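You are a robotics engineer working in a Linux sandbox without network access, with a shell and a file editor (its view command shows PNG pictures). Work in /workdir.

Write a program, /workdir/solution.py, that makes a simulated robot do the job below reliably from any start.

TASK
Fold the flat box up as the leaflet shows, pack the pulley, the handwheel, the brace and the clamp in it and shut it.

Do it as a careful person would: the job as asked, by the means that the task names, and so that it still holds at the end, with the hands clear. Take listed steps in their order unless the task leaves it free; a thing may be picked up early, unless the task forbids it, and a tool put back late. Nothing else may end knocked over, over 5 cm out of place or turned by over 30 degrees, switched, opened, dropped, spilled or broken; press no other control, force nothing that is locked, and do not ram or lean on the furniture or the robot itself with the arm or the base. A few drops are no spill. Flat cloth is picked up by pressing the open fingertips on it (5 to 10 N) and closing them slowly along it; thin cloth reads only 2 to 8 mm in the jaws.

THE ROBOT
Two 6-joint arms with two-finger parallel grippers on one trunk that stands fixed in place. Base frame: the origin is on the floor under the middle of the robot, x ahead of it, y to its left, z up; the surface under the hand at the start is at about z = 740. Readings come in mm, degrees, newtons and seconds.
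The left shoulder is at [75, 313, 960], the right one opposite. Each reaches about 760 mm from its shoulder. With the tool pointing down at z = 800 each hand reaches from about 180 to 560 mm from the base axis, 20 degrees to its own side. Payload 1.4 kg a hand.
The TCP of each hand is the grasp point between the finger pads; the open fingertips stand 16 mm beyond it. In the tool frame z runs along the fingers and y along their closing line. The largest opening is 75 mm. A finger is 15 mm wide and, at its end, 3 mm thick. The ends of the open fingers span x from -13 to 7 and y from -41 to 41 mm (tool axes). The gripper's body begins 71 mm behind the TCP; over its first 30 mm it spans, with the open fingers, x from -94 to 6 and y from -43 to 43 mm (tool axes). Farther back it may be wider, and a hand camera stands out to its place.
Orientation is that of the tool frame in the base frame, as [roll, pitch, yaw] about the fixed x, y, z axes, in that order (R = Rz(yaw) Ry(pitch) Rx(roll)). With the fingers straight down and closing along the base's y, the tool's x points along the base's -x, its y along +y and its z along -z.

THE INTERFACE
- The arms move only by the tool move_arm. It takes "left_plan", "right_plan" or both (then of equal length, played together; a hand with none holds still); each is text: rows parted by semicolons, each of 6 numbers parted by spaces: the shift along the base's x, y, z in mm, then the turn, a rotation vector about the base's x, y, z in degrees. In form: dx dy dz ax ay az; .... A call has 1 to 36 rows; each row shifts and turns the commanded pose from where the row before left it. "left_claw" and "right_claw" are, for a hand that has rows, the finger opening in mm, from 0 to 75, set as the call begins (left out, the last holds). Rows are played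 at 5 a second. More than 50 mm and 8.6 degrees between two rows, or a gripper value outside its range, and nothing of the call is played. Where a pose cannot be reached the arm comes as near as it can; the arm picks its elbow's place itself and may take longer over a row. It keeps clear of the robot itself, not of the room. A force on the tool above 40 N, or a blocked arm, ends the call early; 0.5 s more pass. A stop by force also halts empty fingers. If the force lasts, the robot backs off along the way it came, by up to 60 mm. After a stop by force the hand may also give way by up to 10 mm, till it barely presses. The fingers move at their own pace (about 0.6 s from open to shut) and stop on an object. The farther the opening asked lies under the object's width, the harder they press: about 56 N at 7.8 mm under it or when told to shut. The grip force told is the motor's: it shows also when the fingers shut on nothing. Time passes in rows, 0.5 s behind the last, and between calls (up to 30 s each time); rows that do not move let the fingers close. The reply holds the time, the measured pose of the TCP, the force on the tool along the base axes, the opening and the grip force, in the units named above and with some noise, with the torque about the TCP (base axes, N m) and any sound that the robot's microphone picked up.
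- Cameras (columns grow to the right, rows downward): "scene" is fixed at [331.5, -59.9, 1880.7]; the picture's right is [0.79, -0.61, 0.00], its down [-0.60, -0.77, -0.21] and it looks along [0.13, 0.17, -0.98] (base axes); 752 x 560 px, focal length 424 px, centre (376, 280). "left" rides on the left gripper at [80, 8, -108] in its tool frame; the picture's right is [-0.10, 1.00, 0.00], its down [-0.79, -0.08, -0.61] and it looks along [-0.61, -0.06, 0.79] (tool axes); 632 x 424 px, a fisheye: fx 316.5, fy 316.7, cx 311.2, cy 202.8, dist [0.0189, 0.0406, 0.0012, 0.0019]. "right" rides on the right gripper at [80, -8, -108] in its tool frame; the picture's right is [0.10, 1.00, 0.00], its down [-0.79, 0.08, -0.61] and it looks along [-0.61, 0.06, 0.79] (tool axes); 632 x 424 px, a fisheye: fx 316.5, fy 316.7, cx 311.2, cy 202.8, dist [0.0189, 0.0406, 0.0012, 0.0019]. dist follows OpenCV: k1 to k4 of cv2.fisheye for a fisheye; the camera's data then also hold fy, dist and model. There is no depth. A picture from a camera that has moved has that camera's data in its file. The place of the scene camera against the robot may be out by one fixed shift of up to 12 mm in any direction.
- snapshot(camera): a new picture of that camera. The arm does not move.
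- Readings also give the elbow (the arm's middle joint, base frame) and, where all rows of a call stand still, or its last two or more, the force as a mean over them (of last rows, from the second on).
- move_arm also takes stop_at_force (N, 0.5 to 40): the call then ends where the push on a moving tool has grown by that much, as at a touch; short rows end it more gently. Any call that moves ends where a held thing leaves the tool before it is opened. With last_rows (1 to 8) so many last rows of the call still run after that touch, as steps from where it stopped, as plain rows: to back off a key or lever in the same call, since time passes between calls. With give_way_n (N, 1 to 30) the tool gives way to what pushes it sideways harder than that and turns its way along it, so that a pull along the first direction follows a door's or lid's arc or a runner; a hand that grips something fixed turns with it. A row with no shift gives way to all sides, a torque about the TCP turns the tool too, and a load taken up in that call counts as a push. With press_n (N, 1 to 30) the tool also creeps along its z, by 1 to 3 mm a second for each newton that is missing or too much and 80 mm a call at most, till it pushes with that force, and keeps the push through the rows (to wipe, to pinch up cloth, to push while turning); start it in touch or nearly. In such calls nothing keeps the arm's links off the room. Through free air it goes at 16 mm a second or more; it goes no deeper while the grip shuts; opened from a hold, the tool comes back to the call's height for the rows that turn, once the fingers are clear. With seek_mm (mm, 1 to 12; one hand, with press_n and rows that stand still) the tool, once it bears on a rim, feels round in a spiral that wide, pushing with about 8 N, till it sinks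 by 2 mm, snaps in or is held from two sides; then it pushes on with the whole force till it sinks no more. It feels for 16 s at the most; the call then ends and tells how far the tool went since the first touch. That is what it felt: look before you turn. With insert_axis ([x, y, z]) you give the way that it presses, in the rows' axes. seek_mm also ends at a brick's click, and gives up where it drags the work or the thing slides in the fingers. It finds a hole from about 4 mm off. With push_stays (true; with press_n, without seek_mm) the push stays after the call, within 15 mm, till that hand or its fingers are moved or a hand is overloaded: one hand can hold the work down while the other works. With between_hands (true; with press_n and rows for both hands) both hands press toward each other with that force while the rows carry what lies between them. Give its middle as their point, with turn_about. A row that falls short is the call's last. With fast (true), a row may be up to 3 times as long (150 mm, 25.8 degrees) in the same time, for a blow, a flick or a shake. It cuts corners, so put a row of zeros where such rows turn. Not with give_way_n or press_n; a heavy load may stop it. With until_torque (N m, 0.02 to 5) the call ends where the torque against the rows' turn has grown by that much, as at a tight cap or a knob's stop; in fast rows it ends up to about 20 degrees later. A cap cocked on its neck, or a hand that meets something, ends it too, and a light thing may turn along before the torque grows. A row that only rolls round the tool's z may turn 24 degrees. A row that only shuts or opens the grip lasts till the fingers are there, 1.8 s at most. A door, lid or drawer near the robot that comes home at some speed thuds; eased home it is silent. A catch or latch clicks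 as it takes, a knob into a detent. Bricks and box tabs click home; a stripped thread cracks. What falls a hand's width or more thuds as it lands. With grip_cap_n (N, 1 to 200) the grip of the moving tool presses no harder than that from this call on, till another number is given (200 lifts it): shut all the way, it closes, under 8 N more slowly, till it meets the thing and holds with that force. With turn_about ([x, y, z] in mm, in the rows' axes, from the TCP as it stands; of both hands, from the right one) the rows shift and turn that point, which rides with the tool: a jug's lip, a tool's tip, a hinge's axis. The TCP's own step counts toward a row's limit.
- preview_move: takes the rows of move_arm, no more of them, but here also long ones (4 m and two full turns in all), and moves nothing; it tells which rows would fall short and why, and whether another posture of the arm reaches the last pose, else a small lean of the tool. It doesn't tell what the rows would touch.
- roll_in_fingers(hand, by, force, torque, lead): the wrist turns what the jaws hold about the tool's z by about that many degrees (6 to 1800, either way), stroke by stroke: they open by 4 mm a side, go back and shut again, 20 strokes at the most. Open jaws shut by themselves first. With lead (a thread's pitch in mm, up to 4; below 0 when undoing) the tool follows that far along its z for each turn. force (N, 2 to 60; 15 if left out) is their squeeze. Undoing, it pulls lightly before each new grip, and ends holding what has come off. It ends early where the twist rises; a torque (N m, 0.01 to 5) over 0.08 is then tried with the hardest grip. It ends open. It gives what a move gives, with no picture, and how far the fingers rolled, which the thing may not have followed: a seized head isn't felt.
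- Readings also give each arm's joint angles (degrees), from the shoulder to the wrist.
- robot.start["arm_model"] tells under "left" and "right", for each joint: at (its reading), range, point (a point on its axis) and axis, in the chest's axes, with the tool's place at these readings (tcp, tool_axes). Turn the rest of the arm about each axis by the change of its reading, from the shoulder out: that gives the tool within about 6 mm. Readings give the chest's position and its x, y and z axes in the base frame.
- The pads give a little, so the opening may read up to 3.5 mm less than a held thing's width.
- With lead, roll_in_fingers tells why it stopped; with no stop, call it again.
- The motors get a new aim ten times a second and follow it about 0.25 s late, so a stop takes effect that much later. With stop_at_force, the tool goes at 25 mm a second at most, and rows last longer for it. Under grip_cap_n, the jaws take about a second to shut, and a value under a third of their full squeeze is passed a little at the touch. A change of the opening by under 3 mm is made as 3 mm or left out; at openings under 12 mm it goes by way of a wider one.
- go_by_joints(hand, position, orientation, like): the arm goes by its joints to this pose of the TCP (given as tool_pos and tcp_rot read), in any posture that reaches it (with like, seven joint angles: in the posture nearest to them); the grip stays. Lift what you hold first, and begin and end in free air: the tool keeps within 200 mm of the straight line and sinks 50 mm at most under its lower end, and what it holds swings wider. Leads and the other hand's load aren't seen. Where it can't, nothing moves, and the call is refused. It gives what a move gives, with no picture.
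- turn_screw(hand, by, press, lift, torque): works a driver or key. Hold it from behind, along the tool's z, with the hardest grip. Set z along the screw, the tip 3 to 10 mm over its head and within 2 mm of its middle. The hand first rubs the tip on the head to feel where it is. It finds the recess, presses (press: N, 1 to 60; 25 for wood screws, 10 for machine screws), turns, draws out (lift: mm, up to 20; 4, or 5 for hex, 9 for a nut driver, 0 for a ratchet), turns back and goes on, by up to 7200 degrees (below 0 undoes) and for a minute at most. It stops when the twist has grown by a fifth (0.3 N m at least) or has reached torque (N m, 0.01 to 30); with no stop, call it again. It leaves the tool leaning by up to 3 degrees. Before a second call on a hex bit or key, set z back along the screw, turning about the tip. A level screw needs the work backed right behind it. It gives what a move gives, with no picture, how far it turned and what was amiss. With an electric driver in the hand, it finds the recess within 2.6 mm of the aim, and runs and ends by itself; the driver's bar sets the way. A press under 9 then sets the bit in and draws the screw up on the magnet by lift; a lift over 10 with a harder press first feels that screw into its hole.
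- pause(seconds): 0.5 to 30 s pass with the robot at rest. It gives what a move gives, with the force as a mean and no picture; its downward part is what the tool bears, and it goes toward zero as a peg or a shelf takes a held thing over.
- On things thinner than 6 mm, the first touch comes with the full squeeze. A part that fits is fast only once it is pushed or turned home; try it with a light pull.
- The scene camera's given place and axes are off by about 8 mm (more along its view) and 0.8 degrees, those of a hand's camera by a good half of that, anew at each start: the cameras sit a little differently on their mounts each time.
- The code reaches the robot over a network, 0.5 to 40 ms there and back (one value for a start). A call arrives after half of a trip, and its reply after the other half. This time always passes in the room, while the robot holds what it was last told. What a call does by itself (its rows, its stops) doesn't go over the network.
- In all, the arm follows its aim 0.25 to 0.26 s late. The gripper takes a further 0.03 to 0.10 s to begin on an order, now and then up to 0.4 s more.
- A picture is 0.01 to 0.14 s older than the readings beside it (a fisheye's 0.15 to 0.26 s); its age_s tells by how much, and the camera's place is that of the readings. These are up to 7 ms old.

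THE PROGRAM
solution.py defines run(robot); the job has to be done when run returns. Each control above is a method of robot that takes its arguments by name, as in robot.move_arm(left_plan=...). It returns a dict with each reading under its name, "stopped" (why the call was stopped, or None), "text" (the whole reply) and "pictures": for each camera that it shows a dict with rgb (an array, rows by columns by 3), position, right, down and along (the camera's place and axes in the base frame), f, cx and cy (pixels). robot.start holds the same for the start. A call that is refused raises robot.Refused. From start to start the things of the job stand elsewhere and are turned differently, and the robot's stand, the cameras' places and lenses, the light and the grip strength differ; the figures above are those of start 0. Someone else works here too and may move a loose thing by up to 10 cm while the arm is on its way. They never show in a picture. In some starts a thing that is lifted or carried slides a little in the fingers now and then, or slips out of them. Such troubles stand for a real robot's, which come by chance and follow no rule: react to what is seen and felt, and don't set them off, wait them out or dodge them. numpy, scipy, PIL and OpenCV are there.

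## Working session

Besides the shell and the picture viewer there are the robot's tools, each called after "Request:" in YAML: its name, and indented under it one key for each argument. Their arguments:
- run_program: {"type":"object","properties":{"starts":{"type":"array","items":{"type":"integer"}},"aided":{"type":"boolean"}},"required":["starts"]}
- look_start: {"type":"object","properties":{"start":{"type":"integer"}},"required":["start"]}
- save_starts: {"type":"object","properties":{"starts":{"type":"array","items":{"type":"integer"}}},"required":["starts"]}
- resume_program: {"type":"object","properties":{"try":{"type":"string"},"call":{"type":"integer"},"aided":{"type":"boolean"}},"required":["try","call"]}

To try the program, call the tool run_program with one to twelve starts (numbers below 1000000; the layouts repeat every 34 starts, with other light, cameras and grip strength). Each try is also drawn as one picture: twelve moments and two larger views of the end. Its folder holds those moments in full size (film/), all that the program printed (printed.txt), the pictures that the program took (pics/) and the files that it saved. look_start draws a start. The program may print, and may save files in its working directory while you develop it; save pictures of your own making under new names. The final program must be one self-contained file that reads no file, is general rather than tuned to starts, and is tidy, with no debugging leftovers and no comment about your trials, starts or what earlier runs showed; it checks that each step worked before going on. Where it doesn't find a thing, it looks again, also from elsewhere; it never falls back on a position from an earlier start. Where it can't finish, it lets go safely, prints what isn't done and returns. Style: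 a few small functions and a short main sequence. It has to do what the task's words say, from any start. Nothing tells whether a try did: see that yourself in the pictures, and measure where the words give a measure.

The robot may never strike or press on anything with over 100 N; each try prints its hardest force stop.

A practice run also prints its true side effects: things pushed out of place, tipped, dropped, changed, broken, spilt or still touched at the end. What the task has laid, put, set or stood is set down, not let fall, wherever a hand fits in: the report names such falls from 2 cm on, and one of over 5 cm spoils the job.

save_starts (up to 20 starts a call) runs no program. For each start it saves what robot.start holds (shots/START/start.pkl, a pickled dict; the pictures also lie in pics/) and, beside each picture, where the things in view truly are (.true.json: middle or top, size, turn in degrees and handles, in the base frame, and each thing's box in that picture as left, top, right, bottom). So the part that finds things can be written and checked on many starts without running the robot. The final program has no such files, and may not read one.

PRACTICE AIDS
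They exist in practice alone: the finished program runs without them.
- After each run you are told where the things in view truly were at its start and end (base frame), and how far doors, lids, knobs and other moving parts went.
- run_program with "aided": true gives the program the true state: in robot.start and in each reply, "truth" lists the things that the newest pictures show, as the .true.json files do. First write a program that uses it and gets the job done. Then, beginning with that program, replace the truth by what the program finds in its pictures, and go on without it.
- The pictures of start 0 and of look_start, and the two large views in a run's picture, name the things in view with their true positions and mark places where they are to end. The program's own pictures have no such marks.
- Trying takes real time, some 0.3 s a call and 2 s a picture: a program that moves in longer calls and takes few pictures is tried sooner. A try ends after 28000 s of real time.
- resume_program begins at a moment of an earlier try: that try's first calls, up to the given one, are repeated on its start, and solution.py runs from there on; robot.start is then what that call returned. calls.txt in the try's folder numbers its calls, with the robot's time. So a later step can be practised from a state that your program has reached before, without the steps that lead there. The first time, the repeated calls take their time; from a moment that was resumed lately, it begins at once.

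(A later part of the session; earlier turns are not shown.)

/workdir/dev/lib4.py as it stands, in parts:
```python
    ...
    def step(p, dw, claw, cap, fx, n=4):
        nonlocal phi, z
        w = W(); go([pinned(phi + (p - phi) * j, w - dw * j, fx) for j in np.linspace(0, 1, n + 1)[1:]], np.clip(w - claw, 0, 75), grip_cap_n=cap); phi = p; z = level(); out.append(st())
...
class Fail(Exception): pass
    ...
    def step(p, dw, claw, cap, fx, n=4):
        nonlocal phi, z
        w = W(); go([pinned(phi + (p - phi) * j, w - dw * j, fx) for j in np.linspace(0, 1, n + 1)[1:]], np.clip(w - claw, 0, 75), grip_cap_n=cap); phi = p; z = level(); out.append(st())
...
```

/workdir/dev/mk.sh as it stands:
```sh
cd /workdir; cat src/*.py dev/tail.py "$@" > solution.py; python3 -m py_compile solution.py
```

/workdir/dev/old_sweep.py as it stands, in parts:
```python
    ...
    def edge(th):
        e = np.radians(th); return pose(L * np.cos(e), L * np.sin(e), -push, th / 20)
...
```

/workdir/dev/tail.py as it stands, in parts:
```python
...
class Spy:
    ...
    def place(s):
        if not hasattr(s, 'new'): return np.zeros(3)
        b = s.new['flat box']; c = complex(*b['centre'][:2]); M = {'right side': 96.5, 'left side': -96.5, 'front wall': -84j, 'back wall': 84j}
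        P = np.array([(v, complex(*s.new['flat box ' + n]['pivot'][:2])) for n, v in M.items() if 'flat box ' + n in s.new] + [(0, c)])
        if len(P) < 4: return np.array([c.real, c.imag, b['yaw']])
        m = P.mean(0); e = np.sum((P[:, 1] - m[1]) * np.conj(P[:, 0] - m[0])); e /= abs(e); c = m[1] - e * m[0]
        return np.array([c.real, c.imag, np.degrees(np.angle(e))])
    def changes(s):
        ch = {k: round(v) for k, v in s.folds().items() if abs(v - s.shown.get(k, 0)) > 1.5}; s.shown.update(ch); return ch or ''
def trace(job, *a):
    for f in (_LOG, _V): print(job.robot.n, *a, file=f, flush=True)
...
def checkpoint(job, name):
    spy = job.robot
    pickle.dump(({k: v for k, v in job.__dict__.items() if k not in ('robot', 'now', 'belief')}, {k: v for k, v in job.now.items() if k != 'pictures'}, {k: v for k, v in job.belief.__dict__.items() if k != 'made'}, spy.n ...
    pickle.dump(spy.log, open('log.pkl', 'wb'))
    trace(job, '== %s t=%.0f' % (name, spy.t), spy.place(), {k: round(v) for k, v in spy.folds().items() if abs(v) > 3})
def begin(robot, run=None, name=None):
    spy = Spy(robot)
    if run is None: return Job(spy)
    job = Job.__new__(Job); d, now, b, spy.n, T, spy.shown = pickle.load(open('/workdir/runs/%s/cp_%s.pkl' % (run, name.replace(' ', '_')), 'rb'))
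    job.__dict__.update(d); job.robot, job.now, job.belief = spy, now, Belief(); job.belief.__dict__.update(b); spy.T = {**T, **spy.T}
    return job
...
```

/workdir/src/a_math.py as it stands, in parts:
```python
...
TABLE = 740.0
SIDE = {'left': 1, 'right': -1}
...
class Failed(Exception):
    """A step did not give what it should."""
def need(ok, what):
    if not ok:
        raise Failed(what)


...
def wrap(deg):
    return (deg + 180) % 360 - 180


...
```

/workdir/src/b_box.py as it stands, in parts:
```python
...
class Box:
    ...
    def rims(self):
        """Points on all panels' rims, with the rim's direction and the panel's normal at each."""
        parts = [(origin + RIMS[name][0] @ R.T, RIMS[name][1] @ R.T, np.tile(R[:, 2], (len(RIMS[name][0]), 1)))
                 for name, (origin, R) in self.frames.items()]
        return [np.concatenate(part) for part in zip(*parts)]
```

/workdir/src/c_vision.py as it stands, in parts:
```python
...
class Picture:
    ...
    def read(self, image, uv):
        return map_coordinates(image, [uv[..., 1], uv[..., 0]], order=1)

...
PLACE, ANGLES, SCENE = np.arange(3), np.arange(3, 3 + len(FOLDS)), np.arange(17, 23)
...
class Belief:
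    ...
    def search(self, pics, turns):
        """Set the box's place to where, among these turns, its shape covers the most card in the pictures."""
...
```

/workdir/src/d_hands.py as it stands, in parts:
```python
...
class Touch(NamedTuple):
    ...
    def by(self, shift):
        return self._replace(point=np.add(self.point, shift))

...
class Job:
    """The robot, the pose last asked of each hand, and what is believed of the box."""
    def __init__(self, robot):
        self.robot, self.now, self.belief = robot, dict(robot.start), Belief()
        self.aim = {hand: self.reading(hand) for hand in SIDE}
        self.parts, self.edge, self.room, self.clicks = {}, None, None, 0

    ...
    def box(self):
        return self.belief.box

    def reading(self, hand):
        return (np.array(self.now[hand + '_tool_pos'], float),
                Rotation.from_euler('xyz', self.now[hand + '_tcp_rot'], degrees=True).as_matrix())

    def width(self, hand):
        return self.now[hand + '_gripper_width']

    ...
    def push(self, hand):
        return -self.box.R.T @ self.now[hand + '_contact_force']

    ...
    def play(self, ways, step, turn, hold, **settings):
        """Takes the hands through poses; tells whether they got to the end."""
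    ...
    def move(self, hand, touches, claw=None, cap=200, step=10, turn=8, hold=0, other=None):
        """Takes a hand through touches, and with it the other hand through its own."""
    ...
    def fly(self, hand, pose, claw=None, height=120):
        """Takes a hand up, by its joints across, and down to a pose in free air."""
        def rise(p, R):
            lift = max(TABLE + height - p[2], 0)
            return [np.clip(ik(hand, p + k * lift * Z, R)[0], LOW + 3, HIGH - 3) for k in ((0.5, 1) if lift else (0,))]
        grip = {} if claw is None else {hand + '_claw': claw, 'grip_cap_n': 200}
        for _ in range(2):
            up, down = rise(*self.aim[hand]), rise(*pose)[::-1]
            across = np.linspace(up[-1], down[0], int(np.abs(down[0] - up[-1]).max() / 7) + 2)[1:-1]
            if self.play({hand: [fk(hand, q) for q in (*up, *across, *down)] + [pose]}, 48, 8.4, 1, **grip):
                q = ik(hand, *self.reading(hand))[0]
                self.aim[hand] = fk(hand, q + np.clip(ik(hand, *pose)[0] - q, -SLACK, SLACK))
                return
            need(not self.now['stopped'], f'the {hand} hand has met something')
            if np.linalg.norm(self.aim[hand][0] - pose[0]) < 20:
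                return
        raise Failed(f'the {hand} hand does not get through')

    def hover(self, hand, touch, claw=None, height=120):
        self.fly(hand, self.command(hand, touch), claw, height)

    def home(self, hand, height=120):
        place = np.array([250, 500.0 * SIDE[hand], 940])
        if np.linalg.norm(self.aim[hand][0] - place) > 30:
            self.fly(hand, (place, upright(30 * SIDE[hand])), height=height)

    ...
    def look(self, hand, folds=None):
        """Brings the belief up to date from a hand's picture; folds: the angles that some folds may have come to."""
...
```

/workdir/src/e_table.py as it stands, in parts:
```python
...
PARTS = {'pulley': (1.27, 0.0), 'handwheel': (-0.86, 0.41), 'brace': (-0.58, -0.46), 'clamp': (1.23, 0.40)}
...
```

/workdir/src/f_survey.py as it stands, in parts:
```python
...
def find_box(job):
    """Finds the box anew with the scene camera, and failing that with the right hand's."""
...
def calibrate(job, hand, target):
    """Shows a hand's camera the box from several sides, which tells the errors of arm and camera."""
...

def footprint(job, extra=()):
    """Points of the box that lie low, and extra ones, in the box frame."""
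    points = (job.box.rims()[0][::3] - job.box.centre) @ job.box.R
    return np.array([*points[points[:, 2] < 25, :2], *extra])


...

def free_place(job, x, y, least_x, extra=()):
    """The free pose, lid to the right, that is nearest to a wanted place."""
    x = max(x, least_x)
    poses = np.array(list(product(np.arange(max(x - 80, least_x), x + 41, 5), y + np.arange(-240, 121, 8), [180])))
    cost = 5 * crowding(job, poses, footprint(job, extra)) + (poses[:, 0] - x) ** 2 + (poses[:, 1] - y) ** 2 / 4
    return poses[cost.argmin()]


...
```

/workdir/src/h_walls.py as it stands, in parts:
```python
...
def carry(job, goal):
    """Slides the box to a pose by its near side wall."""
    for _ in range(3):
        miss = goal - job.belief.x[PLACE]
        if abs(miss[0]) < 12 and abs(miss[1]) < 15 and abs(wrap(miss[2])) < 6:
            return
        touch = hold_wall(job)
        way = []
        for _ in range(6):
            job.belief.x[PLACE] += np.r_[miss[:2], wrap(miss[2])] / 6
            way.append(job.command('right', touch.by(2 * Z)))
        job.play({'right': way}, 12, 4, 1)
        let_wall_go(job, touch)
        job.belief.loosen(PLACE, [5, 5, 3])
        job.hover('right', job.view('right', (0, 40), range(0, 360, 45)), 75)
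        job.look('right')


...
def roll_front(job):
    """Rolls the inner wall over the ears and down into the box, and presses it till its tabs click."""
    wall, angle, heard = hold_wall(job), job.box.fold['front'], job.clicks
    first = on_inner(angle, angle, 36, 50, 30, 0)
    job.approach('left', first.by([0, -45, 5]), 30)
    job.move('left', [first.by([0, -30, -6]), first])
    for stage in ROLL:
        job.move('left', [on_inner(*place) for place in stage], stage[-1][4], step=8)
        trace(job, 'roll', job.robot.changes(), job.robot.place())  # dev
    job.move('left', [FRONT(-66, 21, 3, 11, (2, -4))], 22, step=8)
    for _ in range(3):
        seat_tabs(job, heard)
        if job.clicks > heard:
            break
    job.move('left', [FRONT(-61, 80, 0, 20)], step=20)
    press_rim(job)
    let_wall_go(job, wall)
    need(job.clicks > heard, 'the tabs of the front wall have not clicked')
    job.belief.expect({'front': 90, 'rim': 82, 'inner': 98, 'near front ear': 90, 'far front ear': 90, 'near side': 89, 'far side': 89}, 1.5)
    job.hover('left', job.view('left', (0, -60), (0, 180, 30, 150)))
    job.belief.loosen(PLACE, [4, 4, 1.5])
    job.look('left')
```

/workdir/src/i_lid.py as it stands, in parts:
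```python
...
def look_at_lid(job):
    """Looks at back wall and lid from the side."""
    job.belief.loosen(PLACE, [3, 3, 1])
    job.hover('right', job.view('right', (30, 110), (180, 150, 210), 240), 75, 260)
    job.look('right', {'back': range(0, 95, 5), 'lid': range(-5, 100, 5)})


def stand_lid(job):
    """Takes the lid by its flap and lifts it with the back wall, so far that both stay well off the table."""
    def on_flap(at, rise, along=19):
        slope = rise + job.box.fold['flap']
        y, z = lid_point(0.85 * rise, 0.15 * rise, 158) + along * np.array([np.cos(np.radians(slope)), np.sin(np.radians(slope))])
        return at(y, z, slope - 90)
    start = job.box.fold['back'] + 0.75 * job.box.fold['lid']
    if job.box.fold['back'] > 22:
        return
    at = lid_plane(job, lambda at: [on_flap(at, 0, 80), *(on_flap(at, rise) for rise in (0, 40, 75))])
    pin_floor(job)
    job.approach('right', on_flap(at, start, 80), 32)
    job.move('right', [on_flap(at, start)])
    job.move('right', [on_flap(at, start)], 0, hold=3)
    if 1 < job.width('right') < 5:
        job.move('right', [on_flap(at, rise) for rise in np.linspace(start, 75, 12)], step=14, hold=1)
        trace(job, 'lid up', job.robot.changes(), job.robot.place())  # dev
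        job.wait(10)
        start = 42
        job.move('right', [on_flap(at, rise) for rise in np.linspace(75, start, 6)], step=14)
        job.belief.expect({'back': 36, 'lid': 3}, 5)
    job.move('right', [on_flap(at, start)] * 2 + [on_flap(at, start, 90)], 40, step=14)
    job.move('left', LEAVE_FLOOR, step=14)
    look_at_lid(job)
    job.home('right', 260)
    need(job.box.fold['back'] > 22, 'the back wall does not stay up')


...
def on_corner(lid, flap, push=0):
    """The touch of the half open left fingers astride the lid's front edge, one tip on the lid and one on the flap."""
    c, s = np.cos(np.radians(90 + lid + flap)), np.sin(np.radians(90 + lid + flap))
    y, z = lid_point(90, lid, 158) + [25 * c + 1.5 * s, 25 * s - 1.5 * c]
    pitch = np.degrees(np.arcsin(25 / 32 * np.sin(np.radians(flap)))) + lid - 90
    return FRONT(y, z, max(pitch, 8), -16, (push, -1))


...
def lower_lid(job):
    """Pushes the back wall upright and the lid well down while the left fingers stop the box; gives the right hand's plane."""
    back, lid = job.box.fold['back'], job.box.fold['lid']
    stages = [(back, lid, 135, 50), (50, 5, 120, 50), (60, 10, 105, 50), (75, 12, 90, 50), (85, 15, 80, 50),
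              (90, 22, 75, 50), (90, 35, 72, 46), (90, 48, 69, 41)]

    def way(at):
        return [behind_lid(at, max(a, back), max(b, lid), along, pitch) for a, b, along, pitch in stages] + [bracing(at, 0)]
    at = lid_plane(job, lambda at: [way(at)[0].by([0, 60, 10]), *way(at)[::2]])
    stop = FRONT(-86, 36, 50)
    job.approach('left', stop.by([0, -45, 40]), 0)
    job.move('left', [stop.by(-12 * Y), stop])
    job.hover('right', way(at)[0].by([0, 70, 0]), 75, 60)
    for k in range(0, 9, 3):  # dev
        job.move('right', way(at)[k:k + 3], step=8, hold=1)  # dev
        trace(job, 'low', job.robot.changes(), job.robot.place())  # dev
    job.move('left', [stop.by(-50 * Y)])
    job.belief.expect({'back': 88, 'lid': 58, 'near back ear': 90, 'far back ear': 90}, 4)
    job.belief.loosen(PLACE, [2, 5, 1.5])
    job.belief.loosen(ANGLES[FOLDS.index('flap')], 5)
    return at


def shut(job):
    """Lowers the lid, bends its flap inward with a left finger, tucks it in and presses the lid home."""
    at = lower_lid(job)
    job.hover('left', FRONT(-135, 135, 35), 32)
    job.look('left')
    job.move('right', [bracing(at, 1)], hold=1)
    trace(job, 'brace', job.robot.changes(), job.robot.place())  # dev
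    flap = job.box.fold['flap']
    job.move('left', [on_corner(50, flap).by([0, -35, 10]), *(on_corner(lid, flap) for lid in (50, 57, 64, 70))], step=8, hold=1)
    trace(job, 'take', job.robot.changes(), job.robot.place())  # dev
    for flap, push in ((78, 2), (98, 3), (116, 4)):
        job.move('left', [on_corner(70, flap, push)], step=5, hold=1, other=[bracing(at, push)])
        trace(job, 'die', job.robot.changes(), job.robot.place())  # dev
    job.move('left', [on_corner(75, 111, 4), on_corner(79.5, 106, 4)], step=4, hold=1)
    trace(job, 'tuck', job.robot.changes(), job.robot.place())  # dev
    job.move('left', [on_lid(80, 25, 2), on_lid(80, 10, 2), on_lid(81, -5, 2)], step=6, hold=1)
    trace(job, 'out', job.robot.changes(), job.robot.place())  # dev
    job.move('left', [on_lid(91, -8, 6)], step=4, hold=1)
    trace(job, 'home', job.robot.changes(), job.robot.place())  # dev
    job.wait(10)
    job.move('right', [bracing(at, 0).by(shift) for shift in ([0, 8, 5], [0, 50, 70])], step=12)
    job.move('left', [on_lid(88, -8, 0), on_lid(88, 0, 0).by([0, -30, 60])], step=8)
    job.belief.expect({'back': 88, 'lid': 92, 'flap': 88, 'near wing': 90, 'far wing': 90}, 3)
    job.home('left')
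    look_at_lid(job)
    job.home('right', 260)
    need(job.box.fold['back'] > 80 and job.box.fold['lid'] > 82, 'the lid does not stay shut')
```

View /workdir/runs/093_start0/film.png

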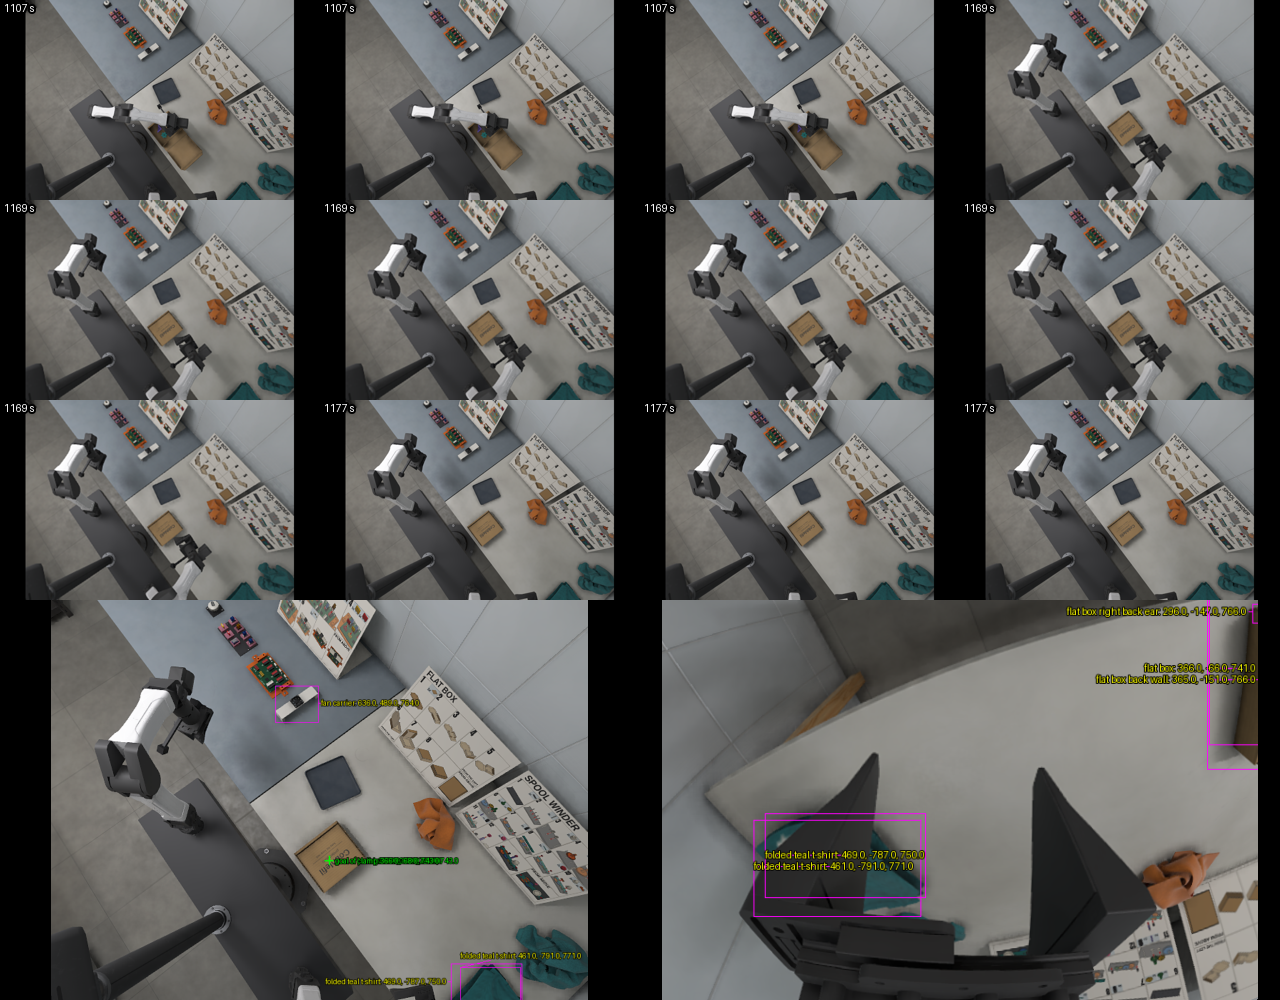

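```bash
cd /workdir; cat src/c_vision.py
```

```text
# ---------------------------------------------------------------- pictures

MOUNT = {hand: (np.array([79.8, 7.8 * m, -107.7]),
                Rotation.from_matrix([[-0.0974 * m, 0.9952, 0], [-0.787, -0.077 * m, -0.6121],
                                      [-0.6092, -0.0596 * m, 0.7908]]).as_matrix()) for hand, m in SIDE.items()}
FINGERTIP = np.array([5.8, 1.7, 16.0])  # the corner of a fingertip that tops it in the hand camera's picture


class Picture:
    """A picture with its lens, and what in it is card (+1), bare table (-1) or neither (0)."""

    def __init__(self, name, data, white=None):
        self.name, self.data = name, data
        self.place = np.array(data['position'], float)
        self.axes = Rotation.from_matrix([data['right'], data['down'], data['along']]).as_matrix()
        rgb = data['rgb'].astype(np.float32)
        self.blue = cv2.GaussianBlur(rgb[..., 2], (0, 0), 0.6)
        log = np.log(cv2.GaussianBlur(rgb, (0, 0), 0.9) + 4)
        self.light = np.exp(log.mean(2))
        colour = np.dstack([log[..., 0] - log[..., 2], log[..., 1] - (log[..., 0] + log[..., 2]) / 2])
        if white is None:
            bright = (self.light > np.percentile(self.light, 70)) & (np.abs(colour[..., 0] - 0.09) < 0.22)
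            white = np.median(colour[bright], 0)
        self.white, self.colour = white, colour - white
        warm, green = self.colour[..., 0], self.colour[..., 1]
        card = (warm > 0.21) & (warm < 0.75) & (np.abs(green - 0.05) < 0.09) & (self.light > 22)
        self.kind = card.astype(np.float32) - ((warm <= 0.21) & (self.light > 62))
        if name != 'scene':
            self.kind[320:] = 0
            R = self.axes.T @ MOUNT[name][1]
            self.joints = ik(name, self.place - R @ MOUNT[name][0], R)[0]

    def pixels(self, v):
        """Pixels of points given in the camera's frame."""
        d = self.data
        if 'dist' not in d:
            return v[..., :2] / v[..., 2:] * d['f'] + [d['cx'] - 0.5, d['cy'] - 0.5]
        r = np.hypot(v[..., 0], v[..., 1]) + 1e-9
        a = np.minimum(np.arctan2(r, v[..., 2]), 1.55)
        a = a * (1 + sum(k * a ** (2 * i + 2) for i, k in enumerate(d['dist'])))
        return v[..., :2] * (a / r)[..., None] * [d['f'], d['fy']] + [d['cx'] - 0.5, d['cy'] - 0.5]

    def read(self, image, uv):
        return map_coordinates(image, [uv[..., 1], uv[..., 0]], order=1)

    def drawn(self, outlines):
        """Mask of the panels, given the pixels of their rims."""
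        mask = np.zeros(self.kind.shape, np.uint8)
        for uv in outlines:
            for name in PANELS:
                cv2.fillPoly(mask, [np.round(uv[OWNER == name] * 8).astype(np.int32)], 1, shift=3)
        return mask

    def card_edges(self, uv, outward, reach):
        """How far out from each point the nearest edge from card to table lies, and where one was found."""
        steps = np.arange(-reach.max() - 5, reach.max() + 5.5).round()
        kind = self.read(self.kind, uv[:, None] + outward[:, None] * steps[:, None])
        edge = (kind[:, :-7] > 0.5) & (kind[:, 2:-5] > 0.5) & (kind[:, 5:-2] < -0.5) & (kind[:, 7:] < -0.5)
        middle = steps[:-7] + 3.5
        cost = np.where(edge & (np.abs(middle) <= reach[:, None]), np.abs(middle), np.inf)
        found, rough = np.isfinite(cost.min(1)), middle[cost.argmin(1)]
        fine = rough[:, None] + np.arange(-4, 4.1, 0.5)
        blue = self.read(self.blue, uv[:, None] + outward[:, None] * fine[..., None])
        rise = blue[:, 2:] - blue[:, :-2]
        rows, k = np.arange(len(uv)), rise[:, 1:-1].argmax(1) + 1
        a, b, c = rise[rows, k - 1], rise[rows, k], rise[rows, k + 1]
        shift = fine[rows, k + 1] + 0.25 * np.clip((a - c) / np.minimum(a - 2 * b + c, -1e-6), -2, 2)
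        return shift, found & (b > 3)

    def fingertip(self, near):
        """The top of the dark finger that ends near a pixel, or None where its background is dark too."""
        u, v = np.round(near).astype(int) - [30, 28]
        patch = cv2.resize(self.data['rgb'][v:v + 68, u:u + 60].max(2).astype(np.float32), None, fx=4, fy=4)
        patch = cv2.GaussianBlur(patch, (0, 0), 2)
        level = (np.median(patch[:60]) + np.percentile(patch[-40:], 15)) / 2
        for _ in range(2):
            count, labels, stats, _ = cv2.connectedComponentsWithStats((patch < level).astype(np.uint8))
            if count < 2:
                return None
            finger = labels == 1 + stats[1:, 4].argmax()
            top, widths = finger.any(1).argmax(), finger.sum(1)
            if not (14 < top < 210 and widths[top + 16] < 46 and 52 < widths[top + 60] < 92):
                return None
            middle = np.nonzero(finger[top:top + 8])[1].mean()
            level = (patch[top - 12, int(middle)] + patch[top + 20, int(middle)]) / 2
        return np.array([u + (middle + 0.5) / 4 - 0.5, v + top / 4 - 0.5])


# ---------------------------------------------------------------- what is known of box, cameras and arms

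PLACE, ANGLES, SCENE = np.arange(3), np.arange(3, 3 + len(FOLDS)), np.arange(17, 23)
ARM = {'left': np.arange(23, 49), 'right': np.arange(49, 75)}  # joint offsets, foot and lengths, camera mount, play
PLAY = np.array([0.12, 0.1, 0.15, 0.3, 0.3, 0.4])
AGREES = 0.55  # the share of the box's outline that a picture has to bear out


class Belief:
    """One Kalman filter over the box's place and folds and the errors of cameras and arms."""

    def __init__(self):
        arm = np.r_[0.6, 0.8, 1, 2.5, 2, 2.5, 4, 3, 3, 0.25, 0.25, 1.5, 2, 1.5, 4, 4, 6, 0.4, 0.4, 0.4, PLAY]
        self.x = np.zeros(75)
        self.P = np.diag(np.r_[15, 15, 3, [0.3] * len(FOLDS), 10, 10, 12, 0.8, 0.8, 0.8, arm, arm] ** 2)
        self.joints, self.white, self.made = {}, {}, (None, None)

    @property
    def box(self):
        if not np.array_equal(self.made[0], self.x[:17]):
            self.made = self.x[:17].copy(), Box(self.x[:17])
        return self.made[1]

    def loosen(self, which, spread):
        self.P[which, which] += np.square(spread)

    def expect(self, folds, spread):
        """Take it that these folds now stand at about these angles."""
        for name, angle in folds.items():
            i = ANGLES[FOLDS.index(name)]
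            self.P[i], self.P[:, i] = 0, 0
            self.x[i], self.P[i, i] = angle, spread ** 2

    def true_pose(self, hand, q, x=None):
        e = (self.x if x is None else x)[ARM[hand]]
        return fk(hand, q + e[:6] + e[20:], e[6:14])

    def camera(self, pic, x=None):
        """Place and axes of the camera that took a picture."""
        x = self.x if x is None else x
        if pic.name == 'scene':
            return pic.place + x[SCENE[:3]], turned(x[SCENE[3:]]) @ pic.axes
        p, R = self.true_pose(pic.name, pic.joints, x)
        e, (place, axes) = x[ARM[pic.name][14:20]], MOUNT[pic.name]
        return p + R @ (place + e[:3]), turned(e[3:]) @ axes @ R.T

    def project(self, pic, points):
        place, axes = self.camera(pic)
        return pic.pixels((points - place) @ axes.T)

    def picture(self, name, data):
        pic = Picture(name, data, self.white.get(name))
        self.white[name] = pic.white
        if name != 'scene':
            keep = np.exp(-np.abs(pic.joints - self.joints.get(name, pic.joints)).max() / 25) * 0.95
            play, self.joints[name] = ARM[name][20:], pic.joints
            self.x[play] *= keep
            self.P[play] *= keep
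            self.P[:, play] *= keep
            self.loosen(play, PLAY * np.sqrt(1 - keep ** 2))
        return pic

    def outline(self, pic, x):
        """The box's outline in a picture: pixels, outward normals, and how each point moves with the state."""
        box, (place, axes) = Box(x[:17]), self.camera(pic, x)
        points, ways, normals = box.rims()

        def seen(p):
            return pic.pixels((p - place) @ axes.T)
        faces = seen(points + 1.5 * normals), seen(points - 1.5 * normals)
        mask = pic.drawn(faces).astype(np.float32)
        along = seen(points + 0.5 * ways) - seen(points - 0.5 * ways)
        across = along[:, ::-1] * [1, -1] / (np.linalg.norm(along, axis=1)[:, None] + 1e-9)
        index, outward = np.tile(np.arange(len(points)), 2), np.r_[across, -across]
        upper = (((faces[0] - faces[1])[index] * outward).sum(1) > 0)[:, None]
        uv = np.where(upper, faces[0][index], faces[1][index])
        free = sum(pic.read(mask, uv + k * outward) for k in (2, 4, 7)) < 0.3
        size = (632, 318) if pic.name != 'scene' else pic.kind.shape[::-1]
        free &= (uv > 6).all(1) & (uv < np.subtract(size, 6)).all(1)
        index, outward, uv = index[free], outward[free], uv[free]
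        points = points[index] + np.where(upper[free], 1.5, -1.5) * normals[index]
        slope = np.stack([((seen(points + 0.1 * e) - uv) * outward).sum(1) * 10 for e in np.eye(3)], 1)
        H = np.zeros((len(uv), len(x)))
        H[:, :2] = slope[:, :2]
        H[:, 2] = np.radians((np.cross(Z, points - box.centre) * slope).sum(1))
        for i, name in zip(ANGLES, FOLDS):
            point, axis = box.hinges[name]
            H[:, i] = np.radians((np.cross(axis, points - point) * slope).sum(1)) * MOVES_WITH[name][index]
        for i in SCENE if pic.name == 'scene' else ARM[pic.name]:
            place2, axes2 = self.camera(pic, x + 0.01 * np.eye(len(x))[i])
            H[:, i] = (((points - place2) @ axes2.T @ axes + place - points) * slope).sum(1) * 100
        return uv, outward, H

    def fit(self, pic):
        """Take in a picture's outline of the box if it agrees; gives the share of the outline that does."""
        x, known = self.x, np.linalg.inv(self.P)
        for shrink in (1, 1, 0.6, 0.35, 0.2, 0.1, 0.05, 0, 0):
            uv, outward, H = self.outline(pic, x)
            if len(uv) < 12:
                return 0.0
            reach = np.clip(3 * shrink * np.sqrt(np.einsum('ij,jk,ik->i', H, self.P, H, optimize=True)), 3.5, 70)
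            shift, found = pic.card_edges(uv, outward, reach)
            if found.sum() < 12:
                return 0.0
            A, r, scale = H[found], shift[found], np.maximum(reach[found] / 6, 0.6)
            step = np.zeros(len(x))
            for k in range(4):
                weight = 1 / (1 + ((r - A @ step) / (scale * (3 if k == 0 else 1))) ** 2) / (2.5 * scale) ** 2
                information = known + (A.T * weight) @ A
                step = np.linalg.solve(information, A.T @ (weight * r) - known @ (x - self.x))
            x = x + step
        inside, outside = (pic.read(pic.kind, uv + k * outward) for k in (-3, 4))
        good = (np.abs(r - A @ step) < 1.5).sum()
        share = good / max(((inside != 0) & (outside != 0)).sum(), good, 22)
        if share > AGREES:
            self.x, self.P = x, np.linalg.inv(information)
        return share

    def fit_fingertips(self, pic, width):
        """Take in where a hand's camera sees its own fingertips; gives how many it saw."""
        mount, count = ARM[pic.name][14:20], 0
        for finger in (1, -1):
            def seen(e):
                tip = (FINGERTIP + width / 2 * Y) * [1, finger, 1]
                return pic.pixels(turned(e[3:]) @ MOUNT[pic.name][1] @ (tip - MOUNT[pic.name][0] - e[:3]))
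            e = self.x[mount]
            found = pic.fingertip(seen(e))
            if found is not None:
                H = np.zeros((2, len(self.x)))
                H[:, mount] = np.array([seen(e + 0.01 * k) - seen(e) for k in np.eye(6)]).T * 100
                S, miss = H @ self.P @ H.T + np.eye(2), found - seen(e)
                if miss @ np.linalg.solve(S, miss) < 20:
                    gain = self.P @ H.T @ np.linalg.inv(S)
                    self.x, self.P, count = self.x + gain @ miss, self.P - gain @ H @ self.P, count + 1
        return count

    def from_above(self, pic, image, height=3.0):
        """A picture's layer laid out on the table: 4 mm cells, rows along x from 0, columns along y from -800."""
        xs, ys = np.meshgrid(np.arange(0, 1000, 4.0), np.arange(-800, 600, 4.0), indexing='ij')
        uv = self.project(pic, np.dstack([xs, ys, np.full_like(xs, TABLE + height)])).astype(np.float32)
        return cv2.remap(image, uv[..., 0], uv[..., 1], cv2.INTER_LINEAR)

    def search(self, pics, turns):
        """Set the box's place to where, among these turns, its shape covers the most card in the pictures."""
        kind = np.clip(sum(self.from_above(pic, pic.kind) for pic in pics), -1, 1)
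        kind, best = np.pad(kind, 90), (-np.inf,)
        for yaw in turns:
            box = Box(np.r_[self.x[:2], yaw, self.x[ANGLES]])
            points, eye = box.rims()[0], self.camera(pics[0])[0]
            points = eye + (points - eye) * (eye[2] - TABLE - 3) / (eye[2] - points[:, 2:])
            shape = np.zeros((181, 181), np.uint8)
            for name in PANELS:
                cv2.fillPoly(shape, [np.round((points - box.centre)[OWNER == name][:, 1::-1] / 4 + 90).astype(np.int32)], 1)
            pattern = 2 * shape.astype(np.float32) - cv2.dilate(shape, np.ones((9, 9), np.uint8))
            _, score, _, (j, i) = cv2.minMaxLoc(cv2.matchTemplate(kind, pattern, cv2.TM_CCORR))
            best = max(best, (score / shape.sum(), 4 * i, 4 * j - 800, yaw))
        self.P[PLACE], self.P[:, PLACE] = 0, 0
        self.x[PLACE] = best[1:]
        self.loosen(PLACE, [20, 20, 3])
        return best[0]

    def search_fold(self, pic, name, angles):
        """Set a fold to the angle, of these, at which the box's shape agrees best with a picture."""
        def score(angle):
            x = self.x[:17].copy()
            x[ANGLES[FOLDS.index(name)]] = angle
            points, _, normals = Box(x).rims()
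            mask = pic.drawn([self.project(pic, points + k * normals) for k in (1.5, -1.5)])
            return pic.kind[mask > 0].sum() - 0.5 * abs(angle - self.box.fold[name])
        self.expect({name: max(angles, key=score)}, 6)
```

```bash
cd /workdir; sed -n 1,200p runs/091_start0/log.txt | cut -c1-150 | sed -n 1,40p; cat dev/f1.py
```

```text
331 roll  [ 366.1  -77.  -179.3]
332 roll  [ 366.1  -77.4 -179.2]
333 roll  [ 366.1  -77.4 -179.2]
334 roll  [ 366.2  -78.  -179.4]
335 roll  [ 366.2  -78.  -179.4]
336 roll  [ 366.2  -78.  -179.4]
337 roll  [ 365.6  -78.  -179.5]
340 pinch 9.2 56.2 0 [90.5, 69.3, 110.8] 270.6
341 ease 9.0 15.2 0 [90.0, 69.4, 110.6] 270.0
342 stroke 9.0 15.2 0 [89.9, 71.7, 108.4] 270.0
343 stroke 9.0 11.5 0 [89.9, 71.9, 108.2] 270.0
344 stroke 9.2 6.5 0 [89.8, 73.2, 106.9] 269.9
345 stroke 9.2 6.4 0 [89.8, 73.6, 106.6] 270.0
346 open 40.2 0.1 0 [89.6, 74.8, 104.1] 268.5
348 pinch 9.0 55.8 0 [90.5, 77.6, 102.8] 270.9
349 ease 9.0 17.8 0 [89.8, 75.1, 105.2] 270.1
350 stroke 9.0 16.9 0 [89.7, 77.2, 103.2] 270.1
351 stroke 9.0 11.7 0 [89.7, 77.4, 103.0] 270.1
352 stroke 9.2 6.2 0 [89.7, 77.4, 102.9] 270.0
353 stroke 9.2 6.4 0 [89.7, 77.5, 102.9] 270.1
354 open 40.2 0.0 0 [89.6, 77.4, 101.5] 268.5
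356 pinch 8.8 56.1 2 [90.5, 79.5, 101.1] 271.1
357 ease 9.2 17.3 2 [89.6, 79.4, 101.0] 270.0
358 open 40.0 0.1 2 [89.5, 79.0, 100.0] 268.5
361 rim [ -1.1  -3.1 -19.6] 2  [ 366.6  -77.  -178.3]
367 == roll t=973 [ 365.6  -78.  -178.9] {'front': 89, 'rim': 90, 'inner': 89, 'flap': 58, 'near side': 89, 'far side': 89, 'near wing': 90, 'far wing
375 lid up  [ 365.4  -80.  -178.9]
382 == lid t=1016 [ 366.2  -71.  -178.7] {'front': 89, 'rim': 90, 'inner': 89, 'back': 28, 'flap': 58, 'near side': 89, 'far side': 89, 'near wing': 9
384 pulley 0.86 pulley [605. 175.] 348 [596.0, 177.0, 753.0]
386 pulley 0.88 pulley [609. 174.] 348 [596.0, 177.0, 753.0]
391 laid 40.5 [-4.2  5.  -0.2] {'name': 'pulley', 'centre': [412.0, -97.0, 753.0], 'size': [42.0, 42.0, 18.0], 'yaw': 85.0, 'tilt': 0, 'foot_top_z': [
395 pulley 0.85 pulley [ 418. -104.] 348 [412.0, -97.0, 752.0]
395 == pulley t=1038 [ 366.2  -71.  -178.7] {'front': 89, 'rim': 90, 'inner': 89, 'back': 27, 'flap': 58, 'near side': 89, 'far side': 89, 'near wing'
397 handwheel 0.89 handwheel [526. 192.] 354 [520.0, 195.0, 753.0]
399 handwheel 0.91 handwheel [530. 194.] 354 [520.0, 195.0, 753.0]
404 laid 38.5 [-0.8  1.6 -0.9] {'name': 'handwheel', 'centre': [330.0, -102.0, 758.0], 'size': [44.0, 40.0, 18.0], 'yaw': 91.0, 'tilt': 1, 'foot_top_z
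408 handwheel 0.87 handwheel [ 337. -106.] 333 [330.0, -102.0, 752.0]
408 == handwheel t=1061 [ 366.2  -71.  -178.7] {'front': 89, 'rim': 90, 'inner': 89, 'back': 27, 'flap': 58, 'near side': 89, 'far side': 89, 'near wi
410 brace 0.87 brace [587.  97.] 156 [578.0, 101.0, 753.0]
412 brace 0.92 brace [591.  98.] 156 [578.0, 101.0, 753.0]
def viewpoints(job, hand, target, headings, height=150):
    box = job.box; out = []
    foot = box.R.T @ (np.array([60, 300 * SIDE[hand], TABLE]) - box.centre)
    way = np.degrees(np.arctan2(target[1] - foot[1], target[0] - foot[0]))
    for heading, lean in headings:
        def view(back, tilt):
            d = rot(Z, way + heading) @ X
            return [Touch(np.array([*target, height]) - 90 * d - back * rot(Z, way) @ X, rot(rot(Z, way) @ Y, -tilt) @ rot(rot(Z, way) @ X, lean) @ upright(way + heading))]
        out += view(*job.choose(hand, [(b, t) for b in (0, 60, 120, 200, -60, -120) for t in (0, 15, 30)], view))
    return out
def run(robot):
    job = begin(robot); b = job.belief; t0 = time.time()
    pic = b.picture('scene', robot.start['pictures']['scene']); trace(job, 'search', b.search([pic], range(0, 360, 3)), b.fit(pic)); trace_look(job, 'scene')
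    for hand in ('right',):
        for v in viewpoints(job, hand, (0, 70), ((0, 0), (-70, -20), (70, 20))):
            job.hover(hand, v, 75); pic = job.picture(hand); n = b.fit_fingertips(pic, job.width(hand)); trace(job, hand, n, round(b.fit(pic), 2)); trace_look(job, hand)
    job.home('right'); trace(job, 'scene', round(b.fit(job.picture('scene')), 2)); trace_look(job, 'scene'); checkpoint(job, 'seen')
    def press(s, k, t):
        a, c = np.array([138 * s, 86, 3.]), np.array([88 * s, 134, 3.]); d = c - a; way = np.degrees(np.arctan2(d[1], d[0]))
        return Touch((a + c) / 2, rot(d, t) @ upright(way + k))
    def carried(T, k):
        Q = rot(Z, k * turn); return Touch(Q @ (T.point - C) + C + k * shift, Q @ T.R)
    C = np.array([0, 70., 0]); turn = 30; shift = job.box.R.T @ [-30, 0, 0]
    T = press(*job.choose('right', [(s, k, t) for t in (0, 10, -10, 20, -20) for s in (1, -1) for k in (90, -90)], lambda *o: [press(*o), carried(press(*o), 1), press(*o).by(40 * Z)]))
    job.hover('right', T.by(30 * Z), 66); trace(job, 'hover', round(b.fit(job.picture('right')), 2)); trace_look(job, 'right')
    for z in (10, 6, 3, 0, -3, -6): job.move('right', [T.by(z * Z)], step=4, hold=1)
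    job.move('right', [T.pushing(0, 0, -12)], step=4, hold=1); p0 = job.robot.place(); checkpoint(job, 'pressed')
    W = [carried(T, k) for k in np.linspace(0, 1, 7)]; way = []
    for u, v in zip(W, W[1:]):
        e = v.point - u.point; way.append(v.pushing(*(5 * e / np.linalg.norm(e) - 12 * Z)))
    job.move('right', way + [W[-1].pushing(0, 0, -12)], step=12, turn=4, hold=1); job.move('right', [W[-1], W[-1].by(40 * Z)], step=12)
    want = job.box(*(rot(Z, turn) @ -C + C + shift)); job.home('right'); job.picture('scene'); trace(job, 'from', p0, 'to', job.robot.place(), 'wanted', want[:2], 'arm', b.x[ARM['right']][:20], 'real', round(time.time() - t0)); checkpoint(job, 'end')
```

```bash
cd /workdir; python3 - <<'E'
import re
def sub(path, a, b, n=1):
    s=open(path).read(); assert a in s, (path, a); open(path,'w').write(s.replace(a,b) if n==0 else s.replace(a,b,n))
sub('src/i_lid.py', '''    for k in range(0, 9, 3):  # dev
        job.move('right', way(at)[k:k + 3], step=8, hold=1)  # dev
        trace(job, 'low', job.robot.changes(), job.robot.place())  # dev
''', '''    job.move('right', way(at), step=8, hold=1)
    trace(job, 'low', job.robot.changes(), job.robot.place())  # dev
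''')
sub('src/i_lid.py', '''    for flap, push in ((78, 2), (98, 3), (116, 4)):''', '''    for flap, push in ((78, 2), (100, 5), (120, 7)):''')
sub('src/i_lid.py', '''[on_corner(75, 111, 4), on_corner(79.5, 106, 4)], step=4, hold=1)
''', '''[on_corner(75, 115, 7), on_corner(79.5, 108, 5)], step=4, hold=1)
    need(job.push('left')[2] > -12, 'the flap does not go in')
''')
sub('src/i_lid.py', "job.hover('right', way(at)[0].by([0, 70, 0]), 75, 60)", "job.hover('right', way(at)[0].by([0, 70, 0]), 75)")
sub('src/i_lid.py', "job.home('right', 260)", "job.home('right')", 0)
sub('src/i_lid.py', "240), 75, 260)", "240), 75)")
sub('src/d_hands.py', '''        grip = {} if claw is None else {hand + '_claw': claw, 'grip_cap_n': 200}
        for _ in range(2):''', '''        grip = {} if claw is None else {hand + '_claw': claw, 'grip_cap_n': 200}
        if hand == 'right':
            height = max(height, self.box.rims()[0][:, 2].max() - TABLE + 60)
        for _ in range(2):''')
sub('src/d_hands.py', "self.parts, self.edge, self.room, self.clicks = {}, None, None, 0", "self.parts, self.places, self.edge, self.room, self.clicks = {}, {}, None, None, 0")
sub('src/d_hands.py', '''        for _ in range(3):
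            self.hover(hand, touch, claw, height)
            before = self.box(*touch.point)
            self.look(hand)
            if np.linalg.norm(self.box(*touch.point) - before) < 12:
                return
''', '''        for _ in range(3):
            self.hover(hand, touch, claw, height)
            before = self.box(*touch.point)
            self.look(hand)
            shift = np.linalg.norm(self.box(*touch.point) - before)
            need(shift < 35, 'the box has been moved')
            if shift < 12:
                return
''')
sub('src/h_walls.py', "'rim': 82, 'inner': 98,", "'rim': 90, 'inner': 90,")
sub('src/f_survey.py', '''def free_place(job, x, y, least_x, extra=()):
    """The free pose, lid to the right, that is nearest to a wanted place."""
    x = max(x, least_x)''', '''def free_place(job, x, y, inset, extra=()):
    """The free pose, lid to the right, that is nearest to a wanted place and so far inside the table's edge."""
    least_x = job.edge + inset
    x = max(x, least_x)''')
sub('src/f_survey.py', '''def footprint(''', '''def calibrate_left(job):
    job.home('right')
    calibrate(job, 'left', (0, -80))


def footprint(''')
open('src/k_main.py','w').write('''

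# ---------------------------------------------------------------- the job

# places for the box at which both arms reach what they work on
NEAR = (335, -200, 60)
FAR = (410, -200, 160, tuple((x, -235) for x in (-40, 0, 40, 90)))
LEFT = (360, -80, 100)
STEPS = [(None, survey), (NEAR, calibrate_left),
         *((NEAR, crease, name) for name in ('far side', 'far wing')),
         *((FAR, crease, name) for name in ('near side', 'near wing', 'flap')),
         *((FAR, fold_ear, f'{end} {half} ear') for half in ('front', 'back') for end in ('far', 'near')),
         (FAR, raise_front), (LEFT, roll_front), (LEFT, stand_lid),
         *((LEFT, pack, part) for part in PARTS), (LEFT, shut)]


def bring(job, place):
    """Brings the box to a place unless it is there."""
    if place not in job.places:
        job.places[place] = free_place(job, *place)
    miss = job.places[place] - job.belief.x[PLACE]
    if abs(miss[0]) > 18 or abs(miss[1]) > 30 or abs(wrap(miss[2])) > 8:
        job.home('left')
        (carry if job.box.fold['near side'] > 65 else slide)(job, job.places[place])


def withdraw(job):
    """Lets go of what the hands hold or press, and takes them clear of the box."""
    for hand in ('right', 'left'):
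        p, R = job.reading(hand)
        if p[2] < TABLE + 150:
            grip = {hand + '_claw': min(job.width(hand) + 20, 75), 'grip_cap_n': 200}
            job.play({hand: [(p, R)] * 3 + [(p - 45 * R[:, 2] + 25 * Z, R)]}, 12, 8, 0, **grip)
    for hand in SIDE:
        job.home(hand, 240)


def attempt(job, place, step, *what):
    """Does a step; after a mishap it clears the hands, finds the box anew and tries again."""
    trouble = None
    for _ in range(4):
        try:
            if trouble:
                withdraw(job)
                find_box(job)
            if place:
                bring(job, place)
            return step(job, *what)
        except (Failed, job.robot.Refused) as mishap:
            trouble = mishap
            print(f'{title(step, *what)}: {trouble}')
            trace(job, 'MISHAP', title(step, *what), trouble, job.robot.changes(), job.robot.place())  # dev
    raise Failed(trouble)


def title(step, *what):
    return ' '.join([step.__name__.replace('_', ' '), *what])


def run(robot):
    job, todo = Job(robot), list(STEPS)
    try:
        while todo:
            attempt(job, *todo[0])
            todo.pop(0)
    except Failed:
        print('Not done:', ', '.join(title(*step[1:]) for step in todo))
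    try:
        withdraw(job)
    except (Failed, robot.Refused) as trouble:
        print('The hands are not clear:', trouble)
''')
open('dev/tail.py','a').write('''def go(job, after=None, until=None):
    names = [title(*s[1:]) for s in STEPS]; todo = STEPS[names.index(after) + 1 if after else 0:names.index(until) + 1 if until else None]
    job.__dict__.setdefault('places', {})
    try:
        for s in todo: attempt(job, *s); checkpoint(job, title(*s[1:]))
        trace(job, 'ALL DONE')
    except Failed as e: trace(job, 'FAILED', e); checkpoint(job, 'failed')
    except Exception:
        import traceback; trace(job, 'CRASH', traceback.format_exc())
    withdraw(job)
''')
E
cat > dev/all.py <<'E'
def run(robot):
    go(begin(robot))
E
cat > dev/sum.py <<'E'
import sys, glob, re, ast
# summary of runs: python3 dev/sum.py 094 [more]
for pat in sys.argv[1:]:
  for d in sorted(glob.glob('/workdir/runs/%s*' % pat)):
    try: L = open(d + '/log.txt').read().split('\n')
    except Exception: print(d, 'no log'); continue
    last = [l for l in L if '==' in l][-1:] or ['']
    t = re.search(r't=(\d+)', last[0]); F = re.search(r'\{.*\}', last[0])
    F = ' '.join('%s=%d' % (''.join(w[0] for w in k.split()) if ' ' in k else k, v) for k, v in ast.literal_eval(F[0]).items()) if F else ''
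    print(d.split('/')[-1], 'DONE' if any('ALL DONE' in l for l in L) else 'NOT DONE', t and t[1], F)
    for i, l in enumerate(L):
        if re.search('MISHAP|FAILED|STOP', l): print('    ', l[:170])
        if 'CRASH' in l: print('\n'.join(L[i:][-5:]))
E
sh dev/mk.sh dev/all.py
```

```text
(no output)
```

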